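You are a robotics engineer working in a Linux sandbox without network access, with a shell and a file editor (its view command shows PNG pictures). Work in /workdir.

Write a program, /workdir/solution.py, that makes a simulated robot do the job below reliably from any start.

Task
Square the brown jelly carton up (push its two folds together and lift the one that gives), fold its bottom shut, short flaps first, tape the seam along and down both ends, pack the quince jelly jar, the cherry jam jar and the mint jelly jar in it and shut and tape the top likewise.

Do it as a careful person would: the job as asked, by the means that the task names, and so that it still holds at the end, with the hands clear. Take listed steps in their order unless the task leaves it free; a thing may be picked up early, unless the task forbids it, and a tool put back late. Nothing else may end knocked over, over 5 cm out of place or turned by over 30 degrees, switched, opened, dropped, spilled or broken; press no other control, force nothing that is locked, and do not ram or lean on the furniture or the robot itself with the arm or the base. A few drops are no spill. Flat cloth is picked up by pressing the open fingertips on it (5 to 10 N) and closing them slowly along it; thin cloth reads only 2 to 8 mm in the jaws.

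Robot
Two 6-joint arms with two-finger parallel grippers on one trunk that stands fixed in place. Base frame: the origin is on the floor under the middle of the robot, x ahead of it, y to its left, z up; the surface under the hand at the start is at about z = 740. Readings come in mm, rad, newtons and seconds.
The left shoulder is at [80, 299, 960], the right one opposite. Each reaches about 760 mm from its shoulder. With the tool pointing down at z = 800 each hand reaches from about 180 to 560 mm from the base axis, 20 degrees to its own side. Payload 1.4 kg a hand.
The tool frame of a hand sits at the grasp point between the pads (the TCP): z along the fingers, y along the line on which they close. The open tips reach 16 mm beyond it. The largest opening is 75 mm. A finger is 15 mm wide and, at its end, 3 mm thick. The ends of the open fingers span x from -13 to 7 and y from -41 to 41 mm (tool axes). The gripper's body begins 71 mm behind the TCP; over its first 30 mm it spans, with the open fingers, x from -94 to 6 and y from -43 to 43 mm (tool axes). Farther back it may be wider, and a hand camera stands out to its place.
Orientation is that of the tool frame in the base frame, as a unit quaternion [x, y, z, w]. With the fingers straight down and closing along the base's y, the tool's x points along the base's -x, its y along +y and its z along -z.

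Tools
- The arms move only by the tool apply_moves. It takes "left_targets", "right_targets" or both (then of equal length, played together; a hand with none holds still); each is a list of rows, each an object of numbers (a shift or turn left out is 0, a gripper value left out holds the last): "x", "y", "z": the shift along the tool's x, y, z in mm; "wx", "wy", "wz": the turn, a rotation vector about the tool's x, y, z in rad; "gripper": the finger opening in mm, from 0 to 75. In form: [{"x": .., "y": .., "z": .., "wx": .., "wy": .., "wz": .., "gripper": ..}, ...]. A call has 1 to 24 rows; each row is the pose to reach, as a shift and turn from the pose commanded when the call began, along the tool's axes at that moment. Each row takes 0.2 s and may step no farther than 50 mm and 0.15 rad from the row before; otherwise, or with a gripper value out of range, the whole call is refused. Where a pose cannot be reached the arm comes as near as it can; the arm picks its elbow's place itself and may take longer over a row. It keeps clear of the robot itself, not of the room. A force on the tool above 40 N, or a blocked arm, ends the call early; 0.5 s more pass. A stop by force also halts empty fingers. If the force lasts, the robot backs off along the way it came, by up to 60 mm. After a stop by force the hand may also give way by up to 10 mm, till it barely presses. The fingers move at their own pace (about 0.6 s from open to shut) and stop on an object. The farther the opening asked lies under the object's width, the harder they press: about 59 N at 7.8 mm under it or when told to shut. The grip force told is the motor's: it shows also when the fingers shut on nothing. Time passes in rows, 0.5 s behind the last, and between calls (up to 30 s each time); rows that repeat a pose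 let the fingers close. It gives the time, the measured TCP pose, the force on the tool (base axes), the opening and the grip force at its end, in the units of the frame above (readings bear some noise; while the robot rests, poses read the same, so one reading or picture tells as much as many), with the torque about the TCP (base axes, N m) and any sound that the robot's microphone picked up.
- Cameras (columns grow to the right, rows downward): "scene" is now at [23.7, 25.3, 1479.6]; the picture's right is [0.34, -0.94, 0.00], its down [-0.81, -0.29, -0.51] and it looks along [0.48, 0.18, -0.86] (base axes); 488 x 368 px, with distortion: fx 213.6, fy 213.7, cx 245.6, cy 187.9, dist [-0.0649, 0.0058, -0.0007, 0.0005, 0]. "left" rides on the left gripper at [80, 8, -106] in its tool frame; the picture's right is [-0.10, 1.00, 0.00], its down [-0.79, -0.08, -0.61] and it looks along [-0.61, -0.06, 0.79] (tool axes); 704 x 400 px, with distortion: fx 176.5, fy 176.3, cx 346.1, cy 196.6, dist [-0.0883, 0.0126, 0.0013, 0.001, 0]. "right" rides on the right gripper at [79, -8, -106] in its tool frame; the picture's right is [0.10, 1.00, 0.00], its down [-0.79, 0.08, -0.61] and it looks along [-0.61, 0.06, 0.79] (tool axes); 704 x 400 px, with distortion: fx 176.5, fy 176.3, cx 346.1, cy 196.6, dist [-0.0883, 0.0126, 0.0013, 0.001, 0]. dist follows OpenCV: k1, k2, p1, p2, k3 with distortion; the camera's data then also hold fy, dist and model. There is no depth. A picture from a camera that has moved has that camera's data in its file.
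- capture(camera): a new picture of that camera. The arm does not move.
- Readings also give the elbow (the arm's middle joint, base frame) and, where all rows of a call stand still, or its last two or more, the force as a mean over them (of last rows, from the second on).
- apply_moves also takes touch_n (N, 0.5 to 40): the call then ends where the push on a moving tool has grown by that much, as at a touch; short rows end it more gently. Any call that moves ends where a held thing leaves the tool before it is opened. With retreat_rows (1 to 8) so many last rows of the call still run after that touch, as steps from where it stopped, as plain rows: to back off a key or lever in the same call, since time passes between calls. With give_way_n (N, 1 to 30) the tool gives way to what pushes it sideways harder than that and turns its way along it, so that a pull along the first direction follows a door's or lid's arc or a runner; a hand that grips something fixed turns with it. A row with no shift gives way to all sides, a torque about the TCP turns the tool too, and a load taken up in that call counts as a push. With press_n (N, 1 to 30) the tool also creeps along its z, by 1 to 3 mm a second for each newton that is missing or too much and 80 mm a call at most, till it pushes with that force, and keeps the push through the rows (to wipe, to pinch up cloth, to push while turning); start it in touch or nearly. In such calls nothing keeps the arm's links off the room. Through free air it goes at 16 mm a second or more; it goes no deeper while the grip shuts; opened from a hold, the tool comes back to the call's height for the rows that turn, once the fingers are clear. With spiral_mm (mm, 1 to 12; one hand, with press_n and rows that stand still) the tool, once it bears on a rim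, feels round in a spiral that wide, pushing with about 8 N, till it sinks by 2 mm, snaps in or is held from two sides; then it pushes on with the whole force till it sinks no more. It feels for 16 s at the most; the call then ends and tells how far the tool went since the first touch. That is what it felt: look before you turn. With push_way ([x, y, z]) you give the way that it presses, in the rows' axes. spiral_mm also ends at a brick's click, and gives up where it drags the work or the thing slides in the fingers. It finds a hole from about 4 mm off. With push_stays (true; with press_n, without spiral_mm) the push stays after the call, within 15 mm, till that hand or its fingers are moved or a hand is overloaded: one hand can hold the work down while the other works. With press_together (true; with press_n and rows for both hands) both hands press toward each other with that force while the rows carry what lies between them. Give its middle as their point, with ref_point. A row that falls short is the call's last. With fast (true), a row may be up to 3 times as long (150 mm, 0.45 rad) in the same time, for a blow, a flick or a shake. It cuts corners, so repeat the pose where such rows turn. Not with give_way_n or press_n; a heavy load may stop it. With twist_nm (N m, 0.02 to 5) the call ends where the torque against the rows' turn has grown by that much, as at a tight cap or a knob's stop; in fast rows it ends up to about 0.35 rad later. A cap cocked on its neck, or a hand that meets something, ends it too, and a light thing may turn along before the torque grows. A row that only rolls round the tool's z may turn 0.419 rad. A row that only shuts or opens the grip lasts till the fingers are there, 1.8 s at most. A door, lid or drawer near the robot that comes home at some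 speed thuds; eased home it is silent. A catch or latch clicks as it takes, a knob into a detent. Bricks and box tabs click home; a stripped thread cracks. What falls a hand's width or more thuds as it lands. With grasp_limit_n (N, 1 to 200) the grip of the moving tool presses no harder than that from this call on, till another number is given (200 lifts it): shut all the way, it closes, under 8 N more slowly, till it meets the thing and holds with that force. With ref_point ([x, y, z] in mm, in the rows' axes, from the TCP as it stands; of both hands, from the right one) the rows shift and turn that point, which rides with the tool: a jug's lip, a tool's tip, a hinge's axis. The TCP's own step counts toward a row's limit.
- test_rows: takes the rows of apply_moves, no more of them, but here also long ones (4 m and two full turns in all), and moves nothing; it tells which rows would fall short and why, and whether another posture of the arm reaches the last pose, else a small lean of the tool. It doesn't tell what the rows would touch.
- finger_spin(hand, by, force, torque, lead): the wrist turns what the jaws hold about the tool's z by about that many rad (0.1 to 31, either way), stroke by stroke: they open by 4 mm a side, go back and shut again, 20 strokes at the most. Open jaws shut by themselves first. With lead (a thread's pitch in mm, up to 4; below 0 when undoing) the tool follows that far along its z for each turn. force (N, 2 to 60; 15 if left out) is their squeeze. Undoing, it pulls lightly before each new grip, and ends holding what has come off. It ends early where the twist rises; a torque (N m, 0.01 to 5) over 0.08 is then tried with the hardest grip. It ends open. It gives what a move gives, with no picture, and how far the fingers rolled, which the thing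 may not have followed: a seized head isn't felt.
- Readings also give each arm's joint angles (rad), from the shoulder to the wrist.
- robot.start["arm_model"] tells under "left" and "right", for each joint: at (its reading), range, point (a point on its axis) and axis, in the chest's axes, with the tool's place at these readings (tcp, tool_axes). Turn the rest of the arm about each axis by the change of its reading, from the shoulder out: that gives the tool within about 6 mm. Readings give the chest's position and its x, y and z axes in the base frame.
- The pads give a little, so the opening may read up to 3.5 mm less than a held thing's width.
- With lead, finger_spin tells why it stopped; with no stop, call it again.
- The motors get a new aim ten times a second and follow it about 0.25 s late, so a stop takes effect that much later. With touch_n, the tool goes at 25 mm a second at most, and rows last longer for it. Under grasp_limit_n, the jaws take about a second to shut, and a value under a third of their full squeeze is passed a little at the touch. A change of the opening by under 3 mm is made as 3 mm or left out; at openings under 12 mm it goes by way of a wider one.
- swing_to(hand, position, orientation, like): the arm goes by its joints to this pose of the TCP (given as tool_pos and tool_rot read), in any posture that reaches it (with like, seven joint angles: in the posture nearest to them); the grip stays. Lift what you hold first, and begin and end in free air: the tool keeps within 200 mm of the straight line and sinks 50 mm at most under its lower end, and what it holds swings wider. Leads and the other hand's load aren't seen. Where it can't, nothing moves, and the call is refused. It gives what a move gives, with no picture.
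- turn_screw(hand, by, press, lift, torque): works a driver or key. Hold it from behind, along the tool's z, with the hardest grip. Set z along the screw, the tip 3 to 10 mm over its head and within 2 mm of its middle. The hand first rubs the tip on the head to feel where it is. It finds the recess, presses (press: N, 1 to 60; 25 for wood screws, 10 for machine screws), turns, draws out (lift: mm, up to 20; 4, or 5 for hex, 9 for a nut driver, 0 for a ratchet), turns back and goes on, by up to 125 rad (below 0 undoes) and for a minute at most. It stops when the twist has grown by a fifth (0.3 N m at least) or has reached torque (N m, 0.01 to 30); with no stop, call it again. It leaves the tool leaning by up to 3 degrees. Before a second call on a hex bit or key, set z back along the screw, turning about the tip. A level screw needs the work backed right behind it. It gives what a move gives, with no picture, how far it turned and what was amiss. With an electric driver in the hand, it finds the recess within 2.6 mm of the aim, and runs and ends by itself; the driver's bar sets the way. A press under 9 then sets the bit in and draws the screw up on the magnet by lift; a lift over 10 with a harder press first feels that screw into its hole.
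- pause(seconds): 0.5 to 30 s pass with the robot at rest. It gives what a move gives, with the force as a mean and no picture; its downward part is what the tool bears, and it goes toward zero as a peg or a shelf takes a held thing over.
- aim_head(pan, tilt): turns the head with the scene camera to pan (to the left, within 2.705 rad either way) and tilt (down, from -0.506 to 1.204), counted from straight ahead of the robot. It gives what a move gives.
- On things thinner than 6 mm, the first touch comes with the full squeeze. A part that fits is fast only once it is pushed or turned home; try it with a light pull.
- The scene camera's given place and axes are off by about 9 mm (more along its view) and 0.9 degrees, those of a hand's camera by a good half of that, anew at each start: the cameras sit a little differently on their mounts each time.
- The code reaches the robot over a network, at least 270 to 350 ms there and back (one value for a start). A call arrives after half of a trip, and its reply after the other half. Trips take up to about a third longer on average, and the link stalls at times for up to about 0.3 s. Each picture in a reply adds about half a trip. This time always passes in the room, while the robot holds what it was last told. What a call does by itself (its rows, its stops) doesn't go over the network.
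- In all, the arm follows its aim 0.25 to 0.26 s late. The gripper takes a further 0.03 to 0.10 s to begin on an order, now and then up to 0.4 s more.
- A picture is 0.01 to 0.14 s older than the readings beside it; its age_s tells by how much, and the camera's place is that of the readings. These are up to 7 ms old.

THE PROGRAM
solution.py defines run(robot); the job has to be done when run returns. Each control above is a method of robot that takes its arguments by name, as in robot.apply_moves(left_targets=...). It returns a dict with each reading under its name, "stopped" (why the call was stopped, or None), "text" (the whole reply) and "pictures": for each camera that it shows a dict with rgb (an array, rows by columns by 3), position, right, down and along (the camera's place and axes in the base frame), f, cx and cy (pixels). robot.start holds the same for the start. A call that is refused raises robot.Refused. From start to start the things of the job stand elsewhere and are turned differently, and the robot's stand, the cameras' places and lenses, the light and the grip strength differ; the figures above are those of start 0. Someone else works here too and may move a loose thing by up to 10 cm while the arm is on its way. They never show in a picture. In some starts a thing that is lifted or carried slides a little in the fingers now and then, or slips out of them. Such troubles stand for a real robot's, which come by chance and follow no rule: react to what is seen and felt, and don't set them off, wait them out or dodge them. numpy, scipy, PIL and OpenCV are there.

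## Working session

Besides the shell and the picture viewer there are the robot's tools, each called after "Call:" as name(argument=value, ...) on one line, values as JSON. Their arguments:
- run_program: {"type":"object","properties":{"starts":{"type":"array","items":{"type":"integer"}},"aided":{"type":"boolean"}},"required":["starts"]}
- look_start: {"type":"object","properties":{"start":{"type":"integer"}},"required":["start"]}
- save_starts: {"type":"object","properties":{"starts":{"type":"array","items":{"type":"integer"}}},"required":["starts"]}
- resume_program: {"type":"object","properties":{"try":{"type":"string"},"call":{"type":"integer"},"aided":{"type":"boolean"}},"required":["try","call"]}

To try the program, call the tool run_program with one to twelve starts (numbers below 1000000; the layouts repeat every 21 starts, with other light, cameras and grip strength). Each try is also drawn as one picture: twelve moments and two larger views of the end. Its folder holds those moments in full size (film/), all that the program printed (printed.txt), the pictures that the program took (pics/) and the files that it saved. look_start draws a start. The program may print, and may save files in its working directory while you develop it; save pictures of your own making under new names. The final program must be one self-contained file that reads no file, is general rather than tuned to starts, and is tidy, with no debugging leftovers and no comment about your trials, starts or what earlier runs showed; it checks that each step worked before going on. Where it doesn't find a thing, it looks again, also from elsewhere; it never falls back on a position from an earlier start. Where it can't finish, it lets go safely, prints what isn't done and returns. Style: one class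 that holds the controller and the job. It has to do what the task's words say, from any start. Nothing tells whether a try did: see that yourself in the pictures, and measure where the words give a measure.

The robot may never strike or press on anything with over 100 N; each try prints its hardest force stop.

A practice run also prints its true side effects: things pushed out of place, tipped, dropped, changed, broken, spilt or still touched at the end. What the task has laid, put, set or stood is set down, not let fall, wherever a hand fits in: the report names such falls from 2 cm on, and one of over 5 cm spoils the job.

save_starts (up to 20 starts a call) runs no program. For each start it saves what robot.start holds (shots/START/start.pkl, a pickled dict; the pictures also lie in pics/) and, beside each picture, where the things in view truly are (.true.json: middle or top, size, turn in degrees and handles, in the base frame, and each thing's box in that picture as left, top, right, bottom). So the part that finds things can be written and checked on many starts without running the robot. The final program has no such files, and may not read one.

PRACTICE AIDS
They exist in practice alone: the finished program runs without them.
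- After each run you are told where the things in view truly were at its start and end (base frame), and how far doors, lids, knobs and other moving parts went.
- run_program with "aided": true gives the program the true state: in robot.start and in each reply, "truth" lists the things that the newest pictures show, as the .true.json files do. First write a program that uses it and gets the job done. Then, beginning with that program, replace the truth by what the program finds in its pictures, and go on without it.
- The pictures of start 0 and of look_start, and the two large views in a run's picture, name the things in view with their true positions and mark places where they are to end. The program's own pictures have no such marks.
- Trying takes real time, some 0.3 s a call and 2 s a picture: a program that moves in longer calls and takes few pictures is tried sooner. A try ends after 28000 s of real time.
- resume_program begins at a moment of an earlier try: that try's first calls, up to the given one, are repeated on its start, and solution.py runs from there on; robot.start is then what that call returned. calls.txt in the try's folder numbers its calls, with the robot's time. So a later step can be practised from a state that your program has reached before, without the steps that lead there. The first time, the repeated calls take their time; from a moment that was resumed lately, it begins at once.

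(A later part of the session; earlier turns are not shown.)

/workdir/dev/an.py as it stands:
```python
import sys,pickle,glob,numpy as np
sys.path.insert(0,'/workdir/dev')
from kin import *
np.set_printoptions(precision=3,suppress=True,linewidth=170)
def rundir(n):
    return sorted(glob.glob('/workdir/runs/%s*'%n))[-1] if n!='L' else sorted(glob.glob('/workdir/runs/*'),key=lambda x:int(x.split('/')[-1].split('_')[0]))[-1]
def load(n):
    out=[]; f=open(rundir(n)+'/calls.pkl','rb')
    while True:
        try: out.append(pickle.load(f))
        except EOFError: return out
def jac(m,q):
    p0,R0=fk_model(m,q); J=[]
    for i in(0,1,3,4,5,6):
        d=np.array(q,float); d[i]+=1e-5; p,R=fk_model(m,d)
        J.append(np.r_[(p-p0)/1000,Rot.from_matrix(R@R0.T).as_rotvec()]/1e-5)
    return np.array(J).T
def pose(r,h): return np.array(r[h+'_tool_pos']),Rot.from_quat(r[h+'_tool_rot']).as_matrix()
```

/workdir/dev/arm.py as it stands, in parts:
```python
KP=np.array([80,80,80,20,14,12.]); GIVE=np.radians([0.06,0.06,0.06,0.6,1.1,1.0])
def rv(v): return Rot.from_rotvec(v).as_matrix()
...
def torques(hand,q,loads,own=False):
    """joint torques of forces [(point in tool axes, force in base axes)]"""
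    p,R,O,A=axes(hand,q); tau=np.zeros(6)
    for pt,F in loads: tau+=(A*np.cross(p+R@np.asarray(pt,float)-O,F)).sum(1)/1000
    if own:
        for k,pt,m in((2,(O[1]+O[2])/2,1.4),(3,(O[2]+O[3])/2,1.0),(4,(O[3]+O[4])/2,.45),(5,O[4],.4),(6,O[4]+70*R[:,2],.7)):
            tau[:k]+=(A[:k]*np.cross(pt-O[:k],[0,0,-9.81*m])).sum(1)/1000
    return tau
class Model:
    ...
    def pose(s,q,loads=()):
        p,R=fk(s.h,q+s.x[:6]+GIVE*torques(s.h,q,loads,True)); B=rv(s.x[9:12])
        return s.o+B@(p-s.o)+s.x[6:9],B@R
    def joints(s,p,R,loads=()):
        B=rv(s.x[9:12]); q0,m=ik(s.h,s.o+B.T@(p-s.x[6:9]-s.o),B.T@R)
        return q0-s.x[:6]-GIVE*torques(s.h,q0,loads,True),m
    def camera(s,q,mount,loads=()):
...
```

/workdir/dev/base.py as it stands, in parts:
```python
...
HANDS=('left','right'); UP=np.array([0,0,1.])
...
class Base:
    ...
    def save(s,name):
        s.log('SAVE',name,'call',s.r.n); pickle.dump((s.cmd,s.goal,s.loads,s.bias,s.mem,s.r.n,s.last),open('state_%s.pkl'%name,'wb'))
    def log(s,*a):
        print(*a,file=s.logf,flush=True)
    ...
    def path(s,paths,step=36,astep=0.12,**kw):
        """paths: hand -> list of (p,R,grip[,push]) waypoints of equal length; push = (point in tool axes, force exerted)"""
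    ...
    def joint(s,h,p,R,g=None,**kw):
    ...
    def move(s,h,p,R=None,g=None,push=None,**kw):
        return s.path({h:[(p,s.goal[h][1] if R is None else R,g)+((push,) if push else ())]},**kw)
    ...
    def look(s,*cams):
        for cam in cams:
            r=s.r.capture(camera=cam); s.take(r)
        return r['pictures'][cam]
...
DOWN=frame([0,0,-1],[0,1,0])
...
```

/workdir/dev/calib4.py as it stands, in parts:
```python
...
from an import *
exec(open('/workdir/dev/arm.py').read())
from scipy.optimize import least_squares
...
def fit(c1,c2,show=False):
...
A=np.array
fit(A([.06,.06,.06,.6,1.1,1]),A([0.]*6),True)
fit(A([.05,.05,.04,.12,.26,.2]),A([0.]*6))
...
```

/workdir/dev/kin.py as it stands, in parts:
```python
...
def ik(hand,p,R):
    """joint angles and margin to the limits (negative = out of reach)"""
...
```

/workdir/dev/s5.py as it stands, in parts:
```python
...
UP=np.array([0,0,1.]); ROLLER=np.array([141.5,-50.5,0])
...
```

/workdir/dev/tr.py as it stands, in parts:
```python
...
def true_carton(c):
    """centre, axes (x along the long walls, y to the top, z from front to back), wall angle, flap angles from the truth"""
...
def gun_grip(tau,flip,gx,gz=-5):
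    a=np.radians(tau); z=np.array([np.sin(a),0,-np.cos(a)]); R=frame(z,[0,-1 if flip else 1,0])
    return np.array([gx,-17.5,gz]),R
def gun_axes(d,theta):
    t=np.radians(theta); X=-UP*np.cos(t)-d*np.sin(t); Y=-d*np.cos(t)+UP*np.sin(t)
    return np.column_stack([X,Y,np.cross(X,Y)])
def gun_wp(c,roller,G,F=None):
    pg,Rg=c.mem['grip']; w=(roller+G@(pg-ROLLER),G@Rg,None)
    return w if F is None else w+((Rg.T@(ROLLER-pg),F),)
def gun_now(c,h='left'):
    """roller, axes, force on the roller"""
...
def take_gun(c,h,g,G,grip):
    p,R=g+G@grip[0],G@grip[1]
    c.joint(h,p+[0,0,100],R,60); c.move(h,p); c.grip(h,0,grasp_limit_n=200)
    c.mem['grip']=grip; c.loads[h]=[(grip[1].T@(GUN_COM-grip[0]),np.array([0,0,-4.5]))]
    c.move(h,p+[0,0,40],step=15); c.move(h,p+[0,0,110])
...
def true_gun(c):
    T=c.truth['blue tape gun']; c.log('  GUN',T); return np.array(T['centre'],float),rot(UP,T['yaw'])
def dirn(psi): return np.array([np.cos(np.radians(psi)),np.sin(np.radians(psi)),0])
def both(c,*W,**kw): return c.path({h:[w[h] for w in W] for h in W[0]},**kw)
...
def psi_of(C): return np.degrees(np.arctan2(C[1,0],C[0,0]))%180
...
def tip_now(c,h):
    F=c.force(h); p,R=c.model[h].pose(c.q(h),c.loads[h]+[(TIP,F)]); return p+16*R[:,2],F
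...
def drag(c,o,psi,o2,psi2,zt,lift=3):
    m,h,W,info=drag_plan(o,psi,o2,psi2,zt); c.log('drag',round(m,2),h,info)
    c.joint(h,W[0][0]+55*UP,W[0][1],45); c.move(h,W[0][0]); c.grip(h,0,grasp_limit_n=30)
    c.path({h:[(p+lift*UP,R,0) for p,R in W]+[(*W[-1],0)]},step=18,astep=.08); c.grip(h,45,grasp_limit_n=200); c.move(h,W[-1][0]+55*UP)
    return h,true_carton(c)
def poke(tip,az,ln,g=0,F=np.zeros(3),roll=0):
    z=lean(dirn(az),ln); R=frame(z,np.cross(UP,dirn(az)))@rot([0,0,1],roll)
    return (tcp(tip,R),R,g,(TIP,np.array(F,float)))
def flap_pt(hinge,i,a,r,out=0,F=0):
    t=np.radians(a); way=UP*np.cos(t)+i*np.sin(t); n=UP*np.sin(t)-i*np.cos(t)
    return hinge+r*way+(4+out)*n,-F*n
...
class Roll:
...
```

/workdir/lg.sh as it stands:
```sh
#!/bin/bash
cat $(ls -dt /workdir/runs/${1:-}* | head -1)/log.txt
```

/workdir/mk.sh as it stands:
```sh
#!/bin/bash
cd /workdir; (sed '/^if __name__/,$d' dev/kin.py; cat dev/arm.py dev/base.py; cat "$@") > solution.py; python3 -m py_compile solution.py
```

```bash
cd /workdir; python3 - <<'E'
import re
s=open('dev/arm.py').read()
s=s.replace("GIVE=np.radians([0.06,0.06,0.06,0.6,1.1,1.0])","GIVE=np.radians([0.05,0.05,0.04,0.12,0.26,0.2]); PLAY=np.radians([0,0,0,.15,.15,.15])\ndef give(t): return GIVE*t+PLAY*np.tanh(t/.05)")
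s=s.replace("GIVE*torques(s.h,q,loads,True)","give(torques(s.h,q,loads,True))").replace("GIVE*torques(s.h,q0,loads,True)","give(torques(s.h,q0,loads,True))")
open('dev/arm.py','w').write(s)
s=open('dev/calib4.py').read()
s=s[:s.index('fit(A([.06')]+"json.dump(fit(A([.05,.05,.04,.12,.26,.2]),A([0,0,0,.15,.15,.15])),open('/workdir/dev/cal.json','w'))\n"
open('dev/calib4.py','w').write(s)
E
python3 dev/calib4.py
cat >> dev/tr.py <<'E'
def longs(c,o,d,hz=50.5):
    i=np.cross(UP,d); AZ={'left':-65,'right':65}; S=(('left',1),('right',-1)); off={h:np.zeros(3) for h in HANDS}
    def rep():
        L=[]
        for h,s in S:
            p,F=tip_now(c,h); e=p-(o+hz*UP-s*76.5*i); L+=[h[0],'in %.0f up %.0f al %.0f'%(s*e@i,e[2],e@d),'F %.1f %.1f %.1f'%(s*F@i,F[2],F@d),'off',off[h].round()]
        c.log('    ',*L)
    def f(a,F,r=56,out=0,fix=0.7,al=(20,20)):
        W={}; T={}
        for (h,s),l in zip(S,al):
            p,f=flap_pt(o+hz*UP-s*76.5*i,s*i,a,r,out,F); T[h]=p+l*d; W[h]=poke(T[h]+off[h],AZ[h],np.interp(a,[0,90],[70,52]),0,f)
        both(c,W); true_carton(c); rep()
        for h,s in S:
            e=T[h]-tip_now(c,h)[0]; e-=d*(e@d); off[h]=np.clip(off[h]+fix*e,-15,15)
    f(0,0,out=25); f(0,0,out=10); f(0,0)
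    for a in(8,16,26,38,50,62,74,84): f(a,min(a*0.3,5.5+a*.025))
    f(90,10,fix=0); f(90,10,al=(30,-30),fix=0)
    at=lambda across,along,up=0:o+(hz+4+up)*UP+across*i+along*d
    c.path({'left':[poke(at(0,48)+off['left'],-65,50,50,-10*UP),poke(at(0,48)+off['left'],-65,50,50,-18*UP)]},step=8); true_carton(c); rep()
    c.path({'right':[poke(at(18,-30),65,52),poke(at(150,-30,100),65,52)]}); true_carton(c); rep()
def stroke(c,o,d,hz=52,F=5):
    i=np.cross(UP,d); go=Roll(c,o,d,hz)
    go(-150,-60,-8,step=10); go(-140,-60,-8); go(-132,-60,-8); go(-125,-60,-8,1,fix=0); go(-125,-60,-8,F,fix=0); go(-125,-35,-8,F,fix=0); go(-125,-8,-8,F,fix=0); go(-128,-3,-8,fix=0); go(-128,18,-6,fix=0); go(-102,18,0,fix=0); go(-102,13,0,0,-1,fix=0); go(-102,13,0,0,-F,fix=0)
    go(-65,13,8,0,-F,fix=0); go(-25,13,15,0,-F,fix=0)
    at=lambda across,along,up=0:o+(hz+2.5+up)*UP+across*i+along*d
    c.path({'left':[poke(at(0,48),-65,50,50,-8*UP),poke(at(0,48,4),-65,50,50),poke(at(-5,48,25),-65,50,50),poke(at(-58,20,25),-65,60,0),poke(at(-58,20,2),-65,60,0),poke(at(-58,20),-65,60,0,-14*UP)]},step=12); c.save('side')
    go(10,13,22,0,-F,fix=0); go(50,13,35,0,-F,fix=0); go(85,13,46,0,-F,fix=0); go(106,13,52,0,-F,fix=0); c.save('edge'); go(110,17,54,fix=0); go(133,15,54); go(133,-14,54); go(125,-14,54,-1,fix=0)
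    go(125,-14,54,-F,fix=0); go(125,-38,54,-F,fix=0); go(125,-62,54,-F,fix=0); c.save('down')
    for th in(46,40,34,28): go(125,-62,th,-F,fix=0)
    go(150,-62,30,fix=0); go(170,-40,30,fix=0); go(170,30,30,fix=0); go(170,80,30,fix=0)
E
cat > dev/e24.py <<'E'
def run(robot):
    c=Base(robot,6,('032','staged')); c.quiet=True
    o,C,t=true_carton(c)
    h,(o,C,t)=drag(c,o,psi_of(C),[435,10],153,992)
    d=dirn(psi_of(C)); i=np.cross(UP,d); AZ={'left':-65,'right':65}; S=(('left',1),('right',-1))
    c.move('left',c.goal['left'][0]+[-20,200,0])
    for h,s in S: c.joint(h,*poke(o-s*150*i+140*UP,AZ[h],60)[:3])
    o,C,t=true_carton(c); c.save('placed')
    longs(c,o,d); c.look('scene'); c.save('held')
    g,G=true_gun(c)
    c.joint('right',[380,-400,980],DOWN,60)
    take_gun(c,'right',g,G,gun_grip(20,True,-50)); gun_now(c,'right')
    G=gun_axes(d,0); r=o-160*d+5*UP
    c.joint('right',*gun_wp(c,r+[-40,-120,20],gun_axes(dirn(130),0))[:2]); c.path({'right':[gun_wp(c,r,G)]}); gun_now(c,'right'); o,C,t=true_carton(c); c.save('gun')
    stroke(c,o,dirn(psi_of(C)))
    c.joint('right',*gun_wp(c,np.array([400,-300,950.]),gun_axes(dirn(120),0))[:2]); c.look('scene'); true_carton(c)
    at=lambda across,along,up=0:o+(54.5+up)*UP+across*i+along*d
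    c.path({'left':[poke(at(-58,20),-65,60,0),poke(at(-150,20,80),-65,60,0)]}); true_carton(c); c.save('taped'); c.look('scene')
E
./mk.sh dev/tr.py dev/e24.py
```

```text
[0.05 0.05 0.04 0.12 0.26 0.2 ] [0.   0.   0.   0.15 0.15 0.15] [58. 71. 61. 81. 58. 55.] 384
```

Call:
resume_program(try="032_start6", call=120, aided=true)

```text
start 6: the program crashed; ended at 248 s after 25 calls; force stops 0; side effects: jelly carton left bottom is still touched; jelly carton back bottom is still touched; jelly carton front bottom is still touched; picture: runs/039_start6/film.png
truly, at the start (base frame, mm): quince jelly jar middle [517.0, 249.0, 776.0], turned 7.0 degrees; brown jelly carton inside top [435.0, 36.0, 818.0], turned -104.0 degrees; cherry jam jar middle [635.0, -6.0, 776.0], turned -33.0 degrees; mint jelly jar middle [336.0, -267.0, 776.0], turned -78.0 degrees; brown jelly carton back bottom flap middle [356.0, -99.0, 751.0], turned to 0.0 degrees (shut 90.0, open 0.0); brown jelly carton left bottom flap middle [404.0, 80.0, 748.0], turned to 0.0 degrees (shut 90.0, open 0.0); brown jelly carton back wall middle [442.0, -121.0, 751.0], turned to 178.0 degrees (shut 90.0, open 0.0); brown jelly carton front bottom flap middle [392.0, 46.0, 742.0], turned to 0.0 degrees (shut 90.0, open 0.0); brown jelly carton left wall middle [487.0, 59.0, 748.0], turned to 2.0 degrees (shut 90.0, open 0.0); brown jelly carton back top flap middle [528.0, -142.0, 751.0], turned to 0.0 degrees (shut 90.0, open 0.0); brown jelly carton left top flap middle [569.0, 38.0, 748.0], turned to 0.0 degrees (shut 90.0, open 0.0); blue tape gun middle [539.0, -406.0, 769.0], turned 10.0 degrees
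truly, at the end (base frame, mm): brown jelly carton middle [433.0, -14.0, 866.0], turned -17.0 degrees; quince jelly jar middle [300.0, 559.0, 776.0], turned 7.0 degrees; brown jelly carton inside top [457.0, 59.0, 911.0], turned -17.0 degrees; cherry jam jar middle [397.0, 558.0, 776.0], turned 8.0 degrees; mint jelly jar middle [273.0, -598.0, 776.0], turned -79.0 degrees; brown jelly carton left bottom flap middle [385.0, 83.0, 908.0], turned to 97.3 degrees (shut 90.0, open 0.0); brown jelly carton front bottom flap middle [436.0, -5.0, 954.0], turned to 14.9 degrees (shut 90.0, open 0.0); brown jelly carton back bottom flap middle [465.0, 97.0, 916.0], turned to 90.6 degrees (shut 90.0, open 0.0); brown jelly carton left wall middle [348.0, 93.0, 866.0], turned to 91.2 degrees (shut 90.0, open 0.0); brown jelly carton back wall middle [476.0, 133.0, 866.0], turned to 88.8 degrees (shut 90.0, open 0.0); brown jelly carton right bottom flap middle [525.0, 37.0, 911.0], turned to 93.7 degrees (shut 90.0, open 0.0); brown jelly carton left top flap middle [348.0, 93.0, 781.0], turned to -0.8 degrees (shut 90.0, open 0.0); brown jelly carton front top flap middle [433.0, -17.0, 778.0], turned to -3.6 degrees (shut 90.0, open 0.0); brown jelly carton right wall middle [562.0, 26.0, 866.0], turned to 91.2 degrees (shut 90.0, open 0.0); brown jelly carton back top flap middle [475.0, 130.0, 778.0], turned to 5.3 degrees (shut 90.0, open 0.0); blue tape gun middle [398.0, -440.0, 769.0], turned 80.0 degrees
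truly, parts that move: brown jelly carton back bottom flap turns from 90 (shut) to 0 (open) degrees: 0 at the start, 0 to 90.6 on the way, 90.6 at the end; brown jelly carton left bottom flap turns from 90 (shut) to 0 (open) degrees: 0 at the start, 0 to 97.3 on the way, 97.3 at the end; brown jelly carton back wall turns from 90 (shut) to 0 (open) degrees: 178 at the start, 88.8 to 178 on the way, 88.8 at the end; brown jelly carton front bottom flap turns from 90 (shut) to 0 (open) degrees: 0 at the start, 0 to 57.6 on the way, 14.9 at the end; brown jelly carton left wall turns from 90 (shut) to 0 (open) degrees: 2 at the start, 2 to 91.2 on the way, 91.2 at the end; brown jelly carton back top flap turns from 90 (shut) to 0 (open) degrees: 0 at the start, 0 to 18.8 on the way, 5.3 at the end; brown jelly carton left top flap turns from 90 (shut) to 0 (open) degrees: 0 at the start, -0.8 to 0 on the way, -0.8 at the end; brown jelly carton right bottom flap turns from 90 (shut) to 0 (open) degrees: 92.3 at the start, 92.2 to 93.7 on the way, 93.7 at the end
Traceback (most recent call last):
  File "solution.py", line 392, in run
    g,G=true_gun(c)
        ~~~~~~~~^^^
  File "solution.py", line 246, in true_gun
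    T=c.truth['blue tape gun']; c.log('  GUN',T); return np.array(T['centre'],float),rot(UP,T['yaw'])
      ~~~~~~~^^^^^^^^^^^^^^^^^
KeyError: 'blue tape gun'
```

```bash
cd /workdir; ./lg.sh | cut -c1-190
```

```text
  CARTON [388.  -2. 866.] X [ 0. -1. -0.] Y [ 0.  0. -1.] open 89.1 bb=0 bt=0 fb=0 ft=1 lb=92 lt=-0 rb=92
drag 0.36 left (0, 60, 30, -1, np.float64(62.73962253574271))
  CARTON [439.   8. 866.] X [ 0.88 -0.47 -0.  ] Y [-0.  0. -1.] open 87.4 bb=0 bt=1 fb=0 ft=1 lb=92 lt=-0 rb=92
  CARTON [439.   8. 866.] X [ 0.88 -0.47 -0.  ] Y [-0. -0. -1.] open 87.4 bb=0 bt=1 fb=0 ft=1 lb=92 lt=-0 rb=92 rt=-0
SAVE placed call 129
  CARTON [439.   8. 866.] X [ 0.88 -0.47 -0.  ] Y [-0. -0. -1.] open 87.4 bb=0 bt=1 fb=0 ft=1 lb=92 lt=-0 rb=92 rt=-0
     l in -32 up 52 al 18 F 0.4 -0.5 -0.8 off [0. 0. 0.] r in -28 up 60 al 18 F -1.6 1.0 0.1 off [0. 0. 0.]
  CARTON [439.   8. 866.] X [ 0.88 -0.47 -0.  ] Y [-0. -0. -1.] open 87.4 bb=0 bt=1 fb=0 ft=1 lb=92 lt=-0 rb=92 rt=-0
     l in -13 up 57 al 19 F 0.3 0.1 0.1 off [-1. -2.  3.] r in -16 up 52 al 22 F -2.5 0.6 0.7 off [-0. -0. -3.]
  CARTON [439.   8. 866.] X [ 0.88 -0.47 -0.  ] Y [-0. -0. -1.] open 87.4 bb=0 bt=1 fb=0 ft=1 lb=92 lt=-0 rb=92 rt=-0
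     l in -4 up 56 al 19 F 0.3 0.1 0.1 off [-1. -1.  2.] r in -4 up 56 al 20 F -1.9 0.6 0.5 off [1. 1. 0.]
  CARTON [439.   8. 866.] X [ 0.88 -0.47 -0.  ] Y [-0. -0. -1.] open 87.4 bb=7 bt=1 fb=6 ft=1 lb=92 lt=-0 rb=92 rt=-0
     l in 4 up 56 al 18 F -1.9 0.4 -0.2 off [-1. -1.  3.] r in 3 up 55 al 20 F -5.1 1.3 0.8 off [1. 1. 0.]
  CARTON [440.   8. 866.] X [ 0.88 -0.47 -0.  ] Y [-0. -0. -1.] open 87.4 bb=13 bt=0 fb=12 ft=1 lb=92 lt=-0 rb=92 rt=-0
     l in 10 up 54 al 17 F -4.4 0.6 -1.5 off [-1. -2.  3.] r in 9 up 51 al 20 F -7.4 1.5 0.3 off [1. 1. 1.]
  CARTON [440.   8. 866.] X [ 0.88 -0.48 -0.  ] Y [-0. -0. -1.] open 87.4 bb=17 bt=0 fb=21 ft=1 lb=92 lt=-0 rb=92 rt=-0
     l in 13 up 53 al 16 F -6.9 2.6 -0.7 off [-1. -2.  3.] r in 18 up 47 al 21 F -8.9 2.5 0.4 off [1. 3. 4.]
  CARTON [440.   8. 866.] X [ 0.88 -0.48 -0.  ] Y [-0. -0. -1.] open 87.4 bb=31 bt=0 fb=32 ft=1 lb=92 lt=-0 rb=92 rt=-0
     l in 24 up 49 al 15 F -7.7 4.3 -0.3 off [-4. -7.  2.] r in 27 up 43 al 21 F -10.2 4.4 0.6 off [2. 5. 7.]
  CARTON [441.   9. 866.] X [ 0.88 -0.48  0.  ] Y [-0. -0. -1.] open 87.4 bb=56 bt=1 fb=49 ft=0 lb=92 lt=-0 rb=92 rt=-0
     l in 46 up 40 al 13 F -4.7 3.8 -3.8 off [ -6. -12.   1.] r in 38 up 35 al 21 F -8.3 4.7 0.2 off [ 4.  7. 10.]
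  CARTON [450.  26. 866.] X [ 0.88 -0.47 -0.  ] Y [-0. -0. -1.] open 87.4 bb=70 bt=9 fb=44 ft=-2 lb=92 lt=-0 rb=92 rt=-0
     l in 63 up 25 al 21 F -0.7 4.9 -1.9 off [-4. -8. -0.] r in 55 up 37 al 21 F -3.8 5.9 0.4 off [ 5.  9. 13.]
  CARTON [451.  28. 866.] X [ 0.88 -0.47  0.  ] Y [-0.   -0.01 -1.  ] open 87.7 bb=74 bt=10 fb=52 ft=-4 lb=92 lt=-0 rb=92 rt=-0
     l in 62 up 19 al 21 F 1.5 5.5 -2.6 off [1. 2. 4.] r in 61 up 33 al 20 F -1.8 8.3 0.6 off [2. 4. 7.]
  CARTON [454.  31. 865.] X [ 0.88 -0.47  0.  ] Y [-0.01 -0.01 -1.  ] open 88.6 bb=79 bt=13 fb=57 ft=-4 lb=92 lt=-0 rb=92 rt=-0
     l in 58 up 12 al 21 F 2.6 7.1 -1.2 off [4. 8. 4.] r in 68 up 30 al 18 F 0.8 10.7 1.1 off [-0. -1. -2.]
  CARTON [456.  34. 865.] X [ 0.88 -0.47 -0.  ] Y [-0.01 -0.01 -1.  ] open 88.7 bb=79 bt=16 fb=58 ft=-6 lb=92 lt=-0 rb=92 rt=-0
     l in 56 up 11 al 21 F 2.2 12.3 1.9 off [5. 9. 2.] r in 72 up 29 al 17 F 3.4 15.1 1.7 off [ -5.  -9. -15.]
  CARTON [458.  38. 864.] X [ 0.88 -0.47  0.  ] Y [-0.01 -0.02 -1.  ] open 88.7 bb=79 bt=19 fb=58 ft=-10 lb=92 lt=-0 rb=92 rt=0
     l in 52 up 11 al 21 F 3.4 9.6 -2.4 off [5. 9. 2.] r in 73 up 28 al 10 F 0.4 19.1 9.9 off [ -5.  -9. -15.]
  CARTON [455.  59. 866.] X [ 0.95 -0.3   0.  ] Y [-0. -0. -1.] open 91.2 bb=91 bt=5 fb=15 ft=-4 lb=97 lt=-1 rb=94 rt=1
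     l in 62 up -2 al 42 F 2.0 13.7 -5.6 off [5. 9. 2.] r in 21 up -59 al -12 F 1.8 0.3 0.9 off [ -5.  -9. -15.]
  CARTON [455.  59. 866.] X [ 0.95 -0.3   0.  ] Y [-0. -0. -1.] open 91.2 bb=91 bt=5 fb=15 ft=-4 lb=97 lt=-1 rb=94 rt=1
     l in 62 up -2 al 42 F 2.0 13.7 -5.6 off [5. 9. 2.] r in -73 up 101 al -29 F 1.2 -1.5 0.1 off [ -5.  -9. -15.]
SAVE held call 145
```

```bash
cd /workdir; cat > dev/fric.py <<'E'
import sys,json; sys.path.insert(0,'/workdir/dev')
from an import *
exec(open('/workdir/dev/arm.py').read())
for run in('006_start6','006_start27','006_start8'):
    C=load(run); r0=C[0][2]; cmd={h:pose(r0,h) for h in('left','right')}; D={h:[] for h in cmd}
    for n,kw,r in C[1:]:
        if n!='apply_moves': continue
        for h in('left','right'):
            if h+'_targets' in kw:
                p,R=cmd[h]; Q=[ik(h,p,R)[0]]
                for w in kw[h+'_targets']:
                    cmd[h]=(p+R@[w['x'],w['y'],w['z']],R@rv([w['wx'],w['wy'],w['wz']])); Q.append(ik(h,*cmd[h])[0])
                q=ik(h,*pose(r,h))[0]
                if r['stopped'] or 'out of reach' in r['text']: cmd[h]=pose(r,h); continue
                D[h].append((Q[-1]-Q[-2],Q[-1]-Q[0],KP*(Q[-1]-q),torques(h,q,[],True)))
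    for h in D:
        dq,dQ,t,g=map(np.array,zip(*D[h])); print(run,h,len(t))
        for j in range(6):
            m=np.abs(dQ[:,j])>.04; s=np.sign(dQ[m,j]); A=np.c_[np.ones(m.sum()),s,g[m,j],s*np.abs(g[m,j])]
            x=np.linalg.lstsq(A,t[m,j],rcond=None)[0]; x2=np.linalg.lstsq(A[:,:2],t[m,j],rcond=None)[0]
            print('  J',j+1,m.sum(),'const,fric,grav,fric*load',x,'rms %.3f'%np.std(t[m,j]-A@x),'| simple',x2,'rms %.3f'%np.std(t[m,j]-A[:,:2]@x2))
E
python3 dev/fric.py
```

```text
006_start6 left 33
  J 1 30 const,fric,grav,fric*load [0.061 0.163 0.    0.   ] rms 0.174 | simple [0.061 0.163] rms 0.174
  J 2 29 const,fric,grav,fric*load [ 0.129  0.481 -0.006 -0.005] rms 0.287 | simple [0.074 0.433] rms 0.288
  J 3 27 const,fric,grav,fric*load [-1.727  0.721  0.329 -0.05 ] rms 0.413 | simple [0.051 0.461] rms 0.444
  J 4 28 const,fric,grav,fric*load [ 0.029  0.09  -0.041 -0.006] rms 0.090 | simple [0.012 0.096] rms 0.092
  J 5 28 const,fric,grav,fric*load [ 0.008  0.064 -0.069 -0.123] rms 0.044 | simple [0.007 0.051] rms 0.045
  J 6 32 const,fric,grav,fric*load [0.    0.032 0.    0.   ] rms 0.034 | simple [0.    0.032] rms 0.034
006_start6 right 32
  J 1 31 const,fric,grav,fric*load [-0.015  0.23   0.     0.   ] rms 0.210 | simple [-0.015  0.23 ] rms 0.210
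  J 2 29 const,fric,grav,fric*load [ 0.076  0.243 -0.012  0.022] rms 0.454 | simple [0.019 0.394] rms 0.456
  J 3 29 const,fric,grav,fric*load [ 0.163 -1.271 -0.033  0.288] rms 0.489 | simple [-0.013  0.268] rms 0.500
  J 4 29 const,fric,grav,fric*load [ 0.015  0.025 -0.03   0.112] rms 0.083 | simple [-0.02   0.099] rms 0.090
  J 5 29 const,fric,grav,fric*load [ 0.03   0.044 -0.133  0.028] rms 0.031 | simple [0.017 0.066] rms 0.037
  J 6 31 const,fric,grav,fric*load [0.004 0.029 0.    0.   ] rms 0.043 | simple [0.004 0.029] rms 0.043
006_start27 left 33
  J 1 30 const,fric,grav,fric*load [0.073 0.075 0.    0.   ] rms 0.193 | simple [0.073 0.075] rms 0.193
  J 2 29 const,fric,grav,fric*load [ 0.149 -0.642 -0.013  0.13 ] rms 0.680 | simple [0.223 0.304] rms 0.722
  J 3 28 const,fric,grav,fric*load [ 0.04  -0.557 -0.031  0.174] rms 1.292 | simple [-0.116  0.383] rms 1.295
  J 4 28 const,fric,grav,fric*load [0.002 0.016 0.007 0.148] rms 0.193 | simple [-0.022  0.099] rms 0.197
  J 5 28 const,fric,grav,fric*load [ 0.015  0.053 -0.108 -0.177] rms 0.045 | simple [0.012 0.034] rms 0.047
  J 6 32 const,fric,grav,fric*load [0.01  0.056 0.    0.   ] rms 0.050 | simple [0.01  0.056] rms 0.050
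006_start27 right 32
  J 1 31 const,fric,grav,fric*load [-0.031  0.156  0.     0.   ] rms 0.280 | simple [-0.031  0.156] rms 0.280
  J 2 28 const,fric,grav,fric*load [ 0.142  0.34  -0.039  0.008] rms 0.378 | simple [-0.149  0.335] rms 0.384
  J 3 29 const,fric,grav,fric*load [ 0.977 -0.214 -0.175  0.084] rms 0.523 | simple [0.043 0.235] rms 0.527
  J 4 28 const,fric,grav,fric*load [-0.002  0.033  0.005 -0.028] rms 0.097 | simple [0.005 0.015] rms 0.098
  J 5 29 const,fric,grav,fric*load [-0.002  0.039 -0.053  0.048] rms 0.030 | simple [-0.008  0.054] rms 0.032
  J 6 31 const,fric,grav,fric*load [ 0.01   0.041 -0.     0.   ] rms 0.060 | simple [0.01  0.041] rms 0.060
006_start8 left 31
  J 1 28 const,fric,grav,fric*load [0.102 0.134 0.    0.   ] rms 0.269 | simple [0.102 0.134] rms 0.269
  J 2 25 const,fric,grav,fric*load [-1.329 -1.175  0.152  0.18 ] rms 0.394 | simple [0.201 0.548] rms 0.487
  J 3 26 const,fric,grav,fric*load [-1.392  2.438  0.185 -0.421] rms 0.851 | simple [-0.342  0.222] rms 0.881
  J 4 25 const,fric,grav,fric*load [0.061 0.005 0.039 0.093] rms 0.162 | simple [0.063 0.051] rms 0.165
  J 5 27 const,fric,grav,fric*load [0.012 0.037 0.108 0.165] rms 0.034 | simple [0.019 0.056] rms 0.037
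  J 6 30 const,fric,grav,fric*load [-0.002  0.05  -0.     0.   ] rms 0.051 | simple [-0.002  0.05 ] rms 0.051
006_start8 right 30
  J 1 28 const,fric,grav,fric*load [-0.128  0.186  0.     0.   ] rms 0.238 | simple [-0.128  0.186] rms 0.238
  J 2 26 const,fric,grav,fric*load [-0.109  0.272  0.006  0.015] rms 0.511 | simple [-0.037  0.399] rms 0.512
  J 3 27 const,fric,grav,fric*load [ 2.905 -1.528 -0.576  0.365] rms 0.798 | simple [-0.067  0.374] rms 0.829
  J 4 27 const,fric,grav,fric*load [-0.023  0.071  0.154  0.123] rms 0.176 | simple [0.01  0.087] rms 0.181
  J 5 26 const,fric,grav,fric*load [-0.013  0.088  0.026 -0.06 ] rms 0.025 | simple [-0.01   0.077] rms 0.027
  J 6 28 const,fric,grav,fric*load [-0.014  0.055 -0.    -0.   ] rms 0.054 | simple [-0.014  0.055] rms 0.054
```

```bash
cd /workdir; cat >> dev/tr.py <<'E'
class Flap:
    """one fingertip folding one flap; the push is learnt from how far the tip lags"""
    def __init__(s,c,h,hinge,i,az,tau=420,r=54,leans=(70,52)):
        s.c,s.h,s.hinge,s.i,s.az,s.tau,s.r,s.leans=c,h,np.array(hinge,float),i,az,tau,r,leans; s.N=0; s.T=0; s.a=0
    def wp(s,a,out=0,N=None,al=0):
        s.a=a; t=np.radians(a); s.way=UP*np.cos(t)+s.i*np.sin(t); s.n=UP*np.sin(t)-s.i*np.cos(t)
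        s.p=s.hinge+s.r*s.way+(4+out)*s.n+al*np.cross(s.i,UP)
        f=np.zeros(3) if out else -((min(a/21,1)*s.tau/s.r+s.N) if N is None else N)*s.n+s.T*s.way
        return poke(s.p,s.az,np.interp(a,[0,90],s.leans),0,f)
    def learn(s,gain=0.18):
        p,F=tip_now(s.c,s.h); e=s.p-p
        s.N=np.clip(s.N-gain*e@s.n,-3,5); s.T=np.clip(s.T+gain*e@s.way,-2.5,2.5); v=p-s.hinge
        return '%s a %.0f r %.0f al %.0f Fn %.1f Ft %.1f N %.1f T %.1f'%(s.h[0],np.degrees(np.arctan2(v@s.i,v[2])+4/s.r),np.hypot(v@s.i,v[2]),v@np.cross(s.i,UP),F@s.n,F@s.way,s.N,s.T)
def brief(c):
    L=c.log; c.log=lambda *a:None; o,C,t=true_carton(c); c.log=L
    return '%s %.0f '%(o.round(),psi_of(C))+' '.join('%s=%.0f'%(''.join(w[0] for w in k.split()[:2]),v['now']) for k,v in sorted(c.truth.items()) if 'flap' in k)
E
cat > dev/e25.py <<'E'
def run(robot):
    c=Base(robot,6,('039','placed')); c.quiet=True
    o,C,t=true_carton(c); d=dirn(psi_of(C)); i=np.cross(UP,d); hz=50.5
    L=Flap(c,'left',o+hz*UP-76.5*i+20*d,i,-65); R=Flap(c,'right',o+hz*UP+76.5*i-10*d,-i,65)
    def step(l,r,ll=True,lr=True):
        both(c,{'left':l,'right':r}); c.log(L.learn(.18*ll),'|',R.learn(.18*lr),'|',brief(c))
    step(L.wp(0,25),R.wp(0,25),0,0); step(L.wp(0,8),R.wp(0,8),0,0); step(L.wp(0),R.wp(0))
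    for a in(8,16): step(L.wp(a),R.wp(a))
    for a in(26,36,46,56,66,76,85):
        H=(R.tau/R.r)*np.cos(np.radians(a)); step(L.wp(H*L.r/20),R.wp(a),0)
    step(L.wp(0),R.wp(90,N=14),0,0); c.save('first')
    for a in(8,16,26,36,46,56,66,76,85):
        H=min(a/21,1)*(R.tau/R.r)*np.cos(np.radians(a)); R.T=0.7*H; step(L.wp(a),R.wp(90,N=14),1,0)
    R.T=0; step(L.wp(90,N=12),R.wp(90,N=12),0,0); c.look('scene'); c.save('longs')
E
./mk.sh dev/tr.py dev/e25.py
```

```text
(no output)
```

Call:
resume_program(try="039_start6", call=129, aided=true)

```text
start 6: the program ran to its end; ended at 254 s after 24 calls; force stops 0; side effects: jelly carton back bottom is still touched; jelly carton front bottom is still touched; picture: runs/040_start6/film.png
truly, at the start (base frame, mm): quince jelly jar middle [517.0, 249.0, 776.0], turned 7.0 degrees; brown jelly carton inside top [435.0, 36.0, 818.0], turned -104.0 degrees; cherry jam jar middle [635.0, -6.0, 776.0], turned -33.0 degrees; mint jelly jar middle [336.0, -267.0, 776.0], turned -78.0 degrees; brown jelly carton back bottom flap middle [356.0, -99.0, 751.0], turned to 0.0 degrees (shut 90.0, open 0.0); brown jelly carton left bottom flap middle [404.0, 80.0, 748.0], turned to 0.0 degrees (shut 90.0, open 0.0); brown jelly carton back wall middle [442.0, -121.0, 751.0], turned to 178.0 degrees (shut 90.0, open 0.0); brown jelly carton front bottom flap middle [392.0, 46.0, 742.0], turned to 0.0 degrees (shut 90.0, open 0.0); brown jelly carton left wall middle [487.0, 59.0, 748.0], turned to 2.0 degrees (shut 90.0, open 0.0); brown jelly carton back top flap middle [528.0, -142.0, 751.0], turned to 0.0 degrees (shut 90.0, open 0.0); brown jelly carton left top flap middle [569.0, 38.0, 748.0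], turned to 0.0 degrees (shut 90.0, open 0.0); blue tape gun middle [539.0, -406.0, 769.0], turned 10.0 degrees
truly, at the end (base frame, mm): brown jelly carton middle [395.0, -125.0, 866.0], turned -16.0 degrees; brown jelly carton inside top [416.0, -51.0, 911.0], turned -16.0 degrees; brown jelly carton front bottom flap middle [406.0, -88.0, 917.0], turned to 90.3 degrees (shut 90.0, open 0.0); brown jelly carton back wall middle [444.0, 21.0, 866.0], turned to 92.6 degrees (shut 90.0, open 0.0); brown jelly carton back bottom flap middle [444.0, 20.0, 955.0], turned to 1.5 degrees (shut 90.0, open 0.0); brown jelly carton right bottom flap middle [491.0, -71.0, 912.0], turned to 92.1 degrees (shut 90.0, open 0.0); brown jelly carton left bottom flap middle [348.0, -33.0, 912.0], turned to 91.5 degrees (shut 90.0, open 0.0); brown jelly carton back top flap middle [444.0, 22.0, 778.0], turned to -2.0 degrees (shut 90.0, open 0.0); brown jelly carton right wall middle [527.0, -83.0, 866.0], turned to 87.4 degrees (shut 90.0, open 0.0); brown jelly carton left wall middle [312.0, -21.0, 866.0], turned to 87.4 degrees (shut 90.0, open 0.0); brown jelly carton left top flap middle [312.0, -20.0, 781.0], turned to -0.0 degrees (shut 90.0, open 0.0); brown jelly carton front top flap middle [396.0, -122.0, 778.0], turned to 4.4 degrees (shut 90.0, open 0.0); brown jelly carton right top flap middle [527.0, -83.0, 781.0], turned to -0.0 degrees (shut 90.0, open 0.0); blue tape gun middle [398.0, -440.0, 769.0], turned 80.0 degrees; carton leaflet middle [861.0, -48.0, 873.0], turned -87.0 degrees
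truly, parts that move: brown jelly carton back bottom flap turns from 90 (shut) to 0 (open) degrees: 0 at the start, 0 to 14.8 on the way, 1.5 at the end; brown jelly carton left bottom flap turns from 90 (shut) to 0 (open) degrees: 0 at the start, 0 to 91.6 on the way, 91.5 at the end; brown jelly carton back wall turns from 90 (shut) to 0 (open) degrees: 178 at the start, 90.9 to 178 on the way, 92.6 at the end; brown jelly carton front bottom flap turns from 90 (shut) to 0 (open) degrees: 0 at the start, 0 to 90.4 on the way, 90.3 at the end; brown jelly carton left wall turns from 90 (shut) to 0 (open) degrees: 2 at the start, 2 to 89.1 on the way, 87.4 at the end; brown jelly carton back top flap turns from 90 (shut) to 0 (open) degrees: 0 at the start, -2.3 to 2.8 on the way, -2 at the end; brown jelly carton left top flap turns from 90 (shut) to 0 (open) degrees: 0 at the start, 0 to 0 on the way, -0 at the end; brown jelly carton right bottom flap turns from 90 (shut) to 0 (open) degrees: 92.3 at the start, 92.1 to 92.3 on the way, 92.1 at the end
```

```bash
cd /workdir; ./lg.sh | cut -c1-190
```

```text
  CARTON [439.   8. 866.] X [ 0.88 -0.47 -0.  ] Y [-0. -0. -1.] open 87.4 bb=0 bt=1 fb=0 ft=1 lb=92 lt=-0 rb=92 rt=-0
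l a -29 r 59 al -2 Fn 0.1 Ft -0.6 N 0.0 T 0.0 | r a -23 r 64 al 3 Fn 1.3 Ft 0.6 N 0.0 T 0.0 | [439.   8. 866.] 152 bb=0 bt=1 fb=0 ft=1 lb=92 lt=-0 rb=92 rt=-0
l a -10 r 52 al -1 Fn -0.4 Ft -0.5 N 0.0 T 0.0 | r a -12 r 55 al -2 Fn 2.9 Ft 0.7 N 0.0 T 0.0 | [439.   8. 866.] 152 bb=0 bt=1 fb=0 ft=1 lb=92 lt=-0 rb=92 rt=-0
l a -1 r 51 al -1 Fn -0.4 Ft -0.4 N 0.2 T 0.5 | r a -2 r 53 al -1 Fn 1.5 Ft 0.3 N 0.3 T 0.1 | [439.   8. 866.] 152 bb=0 bt=1 fb=0 ft=1 lb=92 lt=-0 rb=92 rt=-0
l a 11 r 52 al -0 Fn 2.2 Ft -0.7 N -0.3 T 1.0 | r a 7 r 55 al 2 Fn 4.3 Ft 0.2 N 0.4 T 0.0 | [442.   5. 866.] 157 bb=6 bt=1 fb=7 ft=1 lb=92 lt=-0 rb=92 rt=-0
l a 18 r 53 al -1 Fn 4.7 Ft -1.1 N -0.6 T 1.2 | r a 14 r 51 al 3 Fn 7.6 Ft -0.7 N 0.7 T 0.7 | [442.   4. 866.] 157 bb=13 bt=1 fb=12 ft=1 lb=92 lt=-0 rb=92 rt=-0
l a 18 r 52 al -2 Fn 6.1 Ft -1.4 N -0.6 T 1.2 | r a 25 r 48 al 4 Fn 9.0 Ft -1.6 N 0.8 T 1.7 | [445.   6. 866.] 158 bb=15 bt=1 fb=20 ft=0 lb=92 lt=-0 rb=92 rt=-0
l a 16 r 51 al -2 Fn 5.4 Ft -2.2 N -0.6 T 1.2 | r a 35 r 51 al 3 Fn 9.5 Ft -2.5 N 0.9 T 2.3 | [446.   7. 866.] 158 bb=15 bt=2 fb=28 ft=-0 lb=92 lt=-0 rb=92 rt=-0
l a 12 r 51 al -2 Fn 4.9 Ft -2.5 N -0.6 T 1.2 | r a 45 r 54 al 4 Fn 10.0 Ft -2.8 N 1.2 T 2.4 | [448.  10. 866.] 158 bb=15 bt=3 fb=36 ft=-1 lb=92 lt=-0 rb=92 rt=-0
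l a 7 r 50 al -2 Fn 4.4 Ft -2.8 N -0.6 T 1.2 | r a 55 r 55 al 3 Fn 9.7 Ft -2.4 N 1.3 T 2.2 | [448.  11. 866.] 158 bb=12 bt=3 fb=48 ft=-2 lb=92 lt=-0 rb=92 rt=-0
l a 4 r 55 al -3 Fn 3.3 Ft -1.6 N -0.6 T 1.2 | r a 67 r 56 al 1 Fn 8.4 Ft -1.0 N 1.2 T 1.8 | [448.  11. 866.] 158 bb=8 bt=3 fb=63 ft=-2 lb=92 lt=-0 rb=92 rt=-0
l a 1 r 57 al -4 Fn 1.9 Ft -1.3 N -0.6 T 1.2 | r a 79 r 57 al 1 Fn 6.5 Ft 1.3 N 0.7 T 1.1 | [448.   9. 866.] 158 bb=4 bt=2 fb=80 ft=-1 lb=92 lt=-0 rb=92 rt=-0
l a -0 r 59 al -3 Fn 0.6 Ft -1.1 N -0.6 T 1.2 | r a 87 r 60 al 3 Fn 6.7 Ft 2.5 N 0.4 T 0.2 | [447.   8. 866.] 158 bb=3 bt=1 fb=90 ft=0 lb=92 lt=-0 rb=92 rt=-0
l a -2 r 62 al -4 Fn -0.0 Ft -0.2 N -0.6 T 1.2 | r a 88 r 62 al 5 Fn 13.1 Ft 4.2 N 0.4 T 0.2 | [447.   8. 866.] 158 bb=2 bt=1 fb=90 ft=0 lb=92 lt=-0 rb=92 rt=-0
SAVE first call 142
l a 10 r 58 al -2 Fn 1.9 Ft 0.1 N -0.9 T 0.4 | r a 88 r 64 al 3 Fn 12.4 Ft 4.0 N 0.4 T 2.1 | [445.   2. 866.] 158 bb=4 bt=-0 fb=90 ft=5 lb=92 lt=-0 rb=92 rt=-0
l a 29 r 59 al 2 Fn 2.0 Ft 0.3 N -3.0 T -0.3 | r a 91 r 65 al 3 Fn 10.7 Ft 4.2 N 0.4 T 2.5 | [438. -15. 866.] 159 bb=4 bt=-0 fb=90 ft=8 lb=92 lt=-0 rb=92 rt=-0
l a 35 r 50 al 5 Fn 3.6 Ft 0.5 N -3.0 T 0.4 | r a 91 r 67 al 2 Fn 10.1 Ft 4.3 N 0.4 T 2.5 | [438. -15. 866.] 159 bb=5 bt=-0 fb=90 ft=8 lb=92 lt=-0 rb=92 rt=-0
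l a 41 r 47 al 4 Fn 4.5 Ft -0.9 N -3.0 T 1.6 | r a 93 r 65 al 1 Fn 10.1 Ft 4.2 N 0.4 T 2.5 | [436. -18. 866.] 159 bb=6 bt=-1 fb=90 ft=9 lb=92 lt=-0 rb=92 rt=-0
l a 62 r 52 al 7 Fn 1.6 Ft -2.2 N -3.0 T 2.1 | r a 101 r 58 al -0 Fn 9.4 Ft 3.1 N 0.4 T 2.5 | [428. -33. 866.] 162 bb=4 bt=-1 fb=90 ft=4 lb=92 lt=-0 rb=92 rt=-0
l a 71 r 57 al 9 Fn 2.2 Ft -2.1 N -3.0 T 1.7 | r a 106 r 56 al -2 Fn 8.8 Ft 3.3 N 0.4 T 2.5 | [423. -42. 866.] 164 bb=2 bt=-2 fb=90 ft=4 lb=92 lt=-0 rb=92 rt=-0
l a 87 r 60 al 13 Fn 0.9 Ft -0.7 N -3.0 T 1.1 | r a 111 r 55 al -2 Fn 7.9 Ft 4.6 N 0.4 T 2.2 | [421. -48. 866.] 164 bb=2 bt=-2 fb=90 ft=4 lb=92 lt=-0 rb=92 rt=-0
l a 100 r 60 al 16 Fn 0.5 Ft -0.1 N -3.0 T 0.6 | r a 111 r 55 al -1 Fn 8.0 Ft 5.3 N 0.4 T 1.3 | [421. -48. 866.] 164 bb=2 bt=-2 fb=90 ft=4 lb=92 lt=-0 rb=92 rt=-0
l a 112 r 58 al 16 Fn 0.4 Ft 0.1 N -3.0 T 0.6 | r a 112 r 55 al -1 Fn 7.5 Ft 6.4 N 0.4 T 0.5 | [421. -48. 866.] 164 bb=2 bt=-2 fb=90 ft=4 lb=92 lt=-0 rb=92 rt=-0
l a 142 r 74 al 39 Fn 1.4 Ft -0.0 N -3.0 T 0.6 | r a 114 r 53 al -1 Fn 5.5 Ft 5.8 N 0.4 T 0.0 | [419. -52. 866.] 164 bb=2 bt=-2 fb=90 ft=4 lb=92 lt=-0 rb=92 rt=-0
SAVE longs call 153
```

```bash
cd /workdir; ls runs/040_start6/film runs/040_start6/pics; tail -30 runs/040_start6/calls.txt | cut -c1-150; python3 - <<'E'
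import sys; sys.path.insert(0,'dev')
from an import *
for k,(n,kw,r) in enumerate(load('040')):
    if n=='apply_moves' and k>9: print(k,r['clock'],r['right_tool_pos'],r['right_ft_force'],r['right_moment'],r['right_joint angles'],'|',r['left_ft_force'])
E
```

```text
runs/040_start6/film:
00_207s.png
01_207s.png
02_218s.png
03_218s.png
04_230s.png
05_230s.png
06_243s.png
07_243s.png
08_254s.png
09_254s.png
10_254s.png
11_254s.png

runs/040_start6/pics:
196_scene.json
196_scene.png
124 218.4 s apply_moves
125 219.8 s apply_moves
126 221.0 s apply_moves
127 223.1 s apply_moves
128 225.5 s apply_moves
129 228.5 s apply_moves
130 230.0 s apply_moves
131 231.0 s apply_moves
132 232.0 s apply_moves
133 233.2 s apply_moves
134 234.2 s apply_moves
135 235.3 s apply_moves
136 236.4 s apply_moves
137 237.4 s apply_moves
138 238.4 s apply_moves
139 239.4 s apply_moves
140 240.6 s apply_moves
141 241.7 s apply_moves
142 243.0 s apply_moves
143 244.1 s apply_moves
144 245.3 s apply_moves
145 246.4 s apply_moves
146 247.4 s apply_moves
147 248.4 s apply_moves
148 249.4 s apply_moves
149 250.5 s apply_moves
150 251.5 s apply_moves
151 252.5 s apply_moves
152 253.8 s apply_moves
153 254.1 s capture
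10 239.4 [427.0, -33.3, 957.4] [-6.2, -5.5, 5.4] [-0.04, 0.08, 0.02] [0.456, 0.161, 0.0, 2.039, 0.024, 0.991, -0.379] | [-0.3, 1.1, -0.1]
11 240.6 [429.2, -28.2, 946.3] [-2.5, -2.7, 2.8] [0.11, -0.05, 0.05] [0.476, 0.201, 0.0, 2.011, 0.047, 1.025, -0.387] | [-3.8, 2.5, -0.1]
12 241.7 [432.0, -26.5, 938.1] [-1.3, -0.2, 7.3] [-0.04, 0.07, -0.09] [0.482, 0.23, 0.0, 1.991, 0.059, 1.038, -0.391] | [-0.6, -0.2, 0.0]
13 243.0 [434.0, -26.1, 935.1] [0.0, -0.1, 12.0] [0.07, 0.01, -0.01] [0.485, 0.241, 0.0, 1.984, 0.063, 1.049, -0.401] | [-1.0, -0.5, 1.4]
14 244.1 [433.9, -23.3, 935.7] [-1.5, -2.0, 10.6] [0.11, 0.01, 0.07] [0.49, 0.243, 0.0, 1.984, 0.051, 1.049, -0.405] | [0.6, 2.5, -1.3]
15 245.3 [434.5, -21.9, 932.3] [-3.6, -0.7, 8.1] [-0.04, -0.1, -0.1] [0.492, 0.255, 0.0, 1.981, 0.047, 1.047, -0.407] | [0.9, 1.8, 0.0]
16 246.4 [433.7, -19.7, 932.8] [-0.4, -0.8, 10.9] [-0.06, -0.02, -0.08] [0.497, 0.255, 0.0, 1.981, 0.045, 1.051, -0.405] | [0.4, 2.3, 1.2]
17 247.4 [432.9, -20.9, 931.2] [-0.8, -1.1, 9.8] [-0.07, -0.01, -0.02] [0.496, 0.257, 0.0, 1.983, 0.049, 1.047, -0.405] | [0.4, 2.6, 1.1]
18 248.4 [428.6, -25.6, 923.6] [-2.0, -1.4, 8.3] [-0.03, -0.05, -0.01] [0.496, 0.262, 0.0, 1.983, 0.084, 1.058, -0.408] | [-4.7, 4.7, -1.3]
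19 249.4 [425.8, -27.7, 919.4] [0.4, 0.8, 7.8] [-0.01, -0.04, 0.04] [0.496, 0.262, 0.0, 1.99, 0.093, 1.061, -0.408] | [-0.5, 1.8, 0.2]
20 250.5 [424.9, -29.6, 914.7] [0.8, 0.5, 6.9] [-0.08, 0.05, 0.09] [0.492, 0.269, 0.0, 1.993, 0.094, 1.061, -0.41] | [0.4, 1.3, 0.2]
21 251.5 [425.3, -30.3, 914.6] [1.0, 0.8, 8.7] [-0.2, 0.06, 0.01] [0.492, 0.269, 0.0, 1.995, 0.094, 1.063, -0.41] | [-2.7, 1.0, -1.9]
22 252.5 [425.4, -30.4, 914.2] [0.8, 2.4, 8.9] [-0.25, 0.06, -0.04] [0.492, 0.269, 0.0, 1.995, 0.096, 1.068, -0.41] | [-1.7, 1.0, -0.7]
23 253.8 [424.3, -31.9, 913.2] [0.6, 0.8, 5.0] [-0.11, -0.03, 0.08] [0.492, 0.269, 0.0, 1.993, 0.106, 1.072, -0.41] | [0.6, 0.3, 1.8]
```

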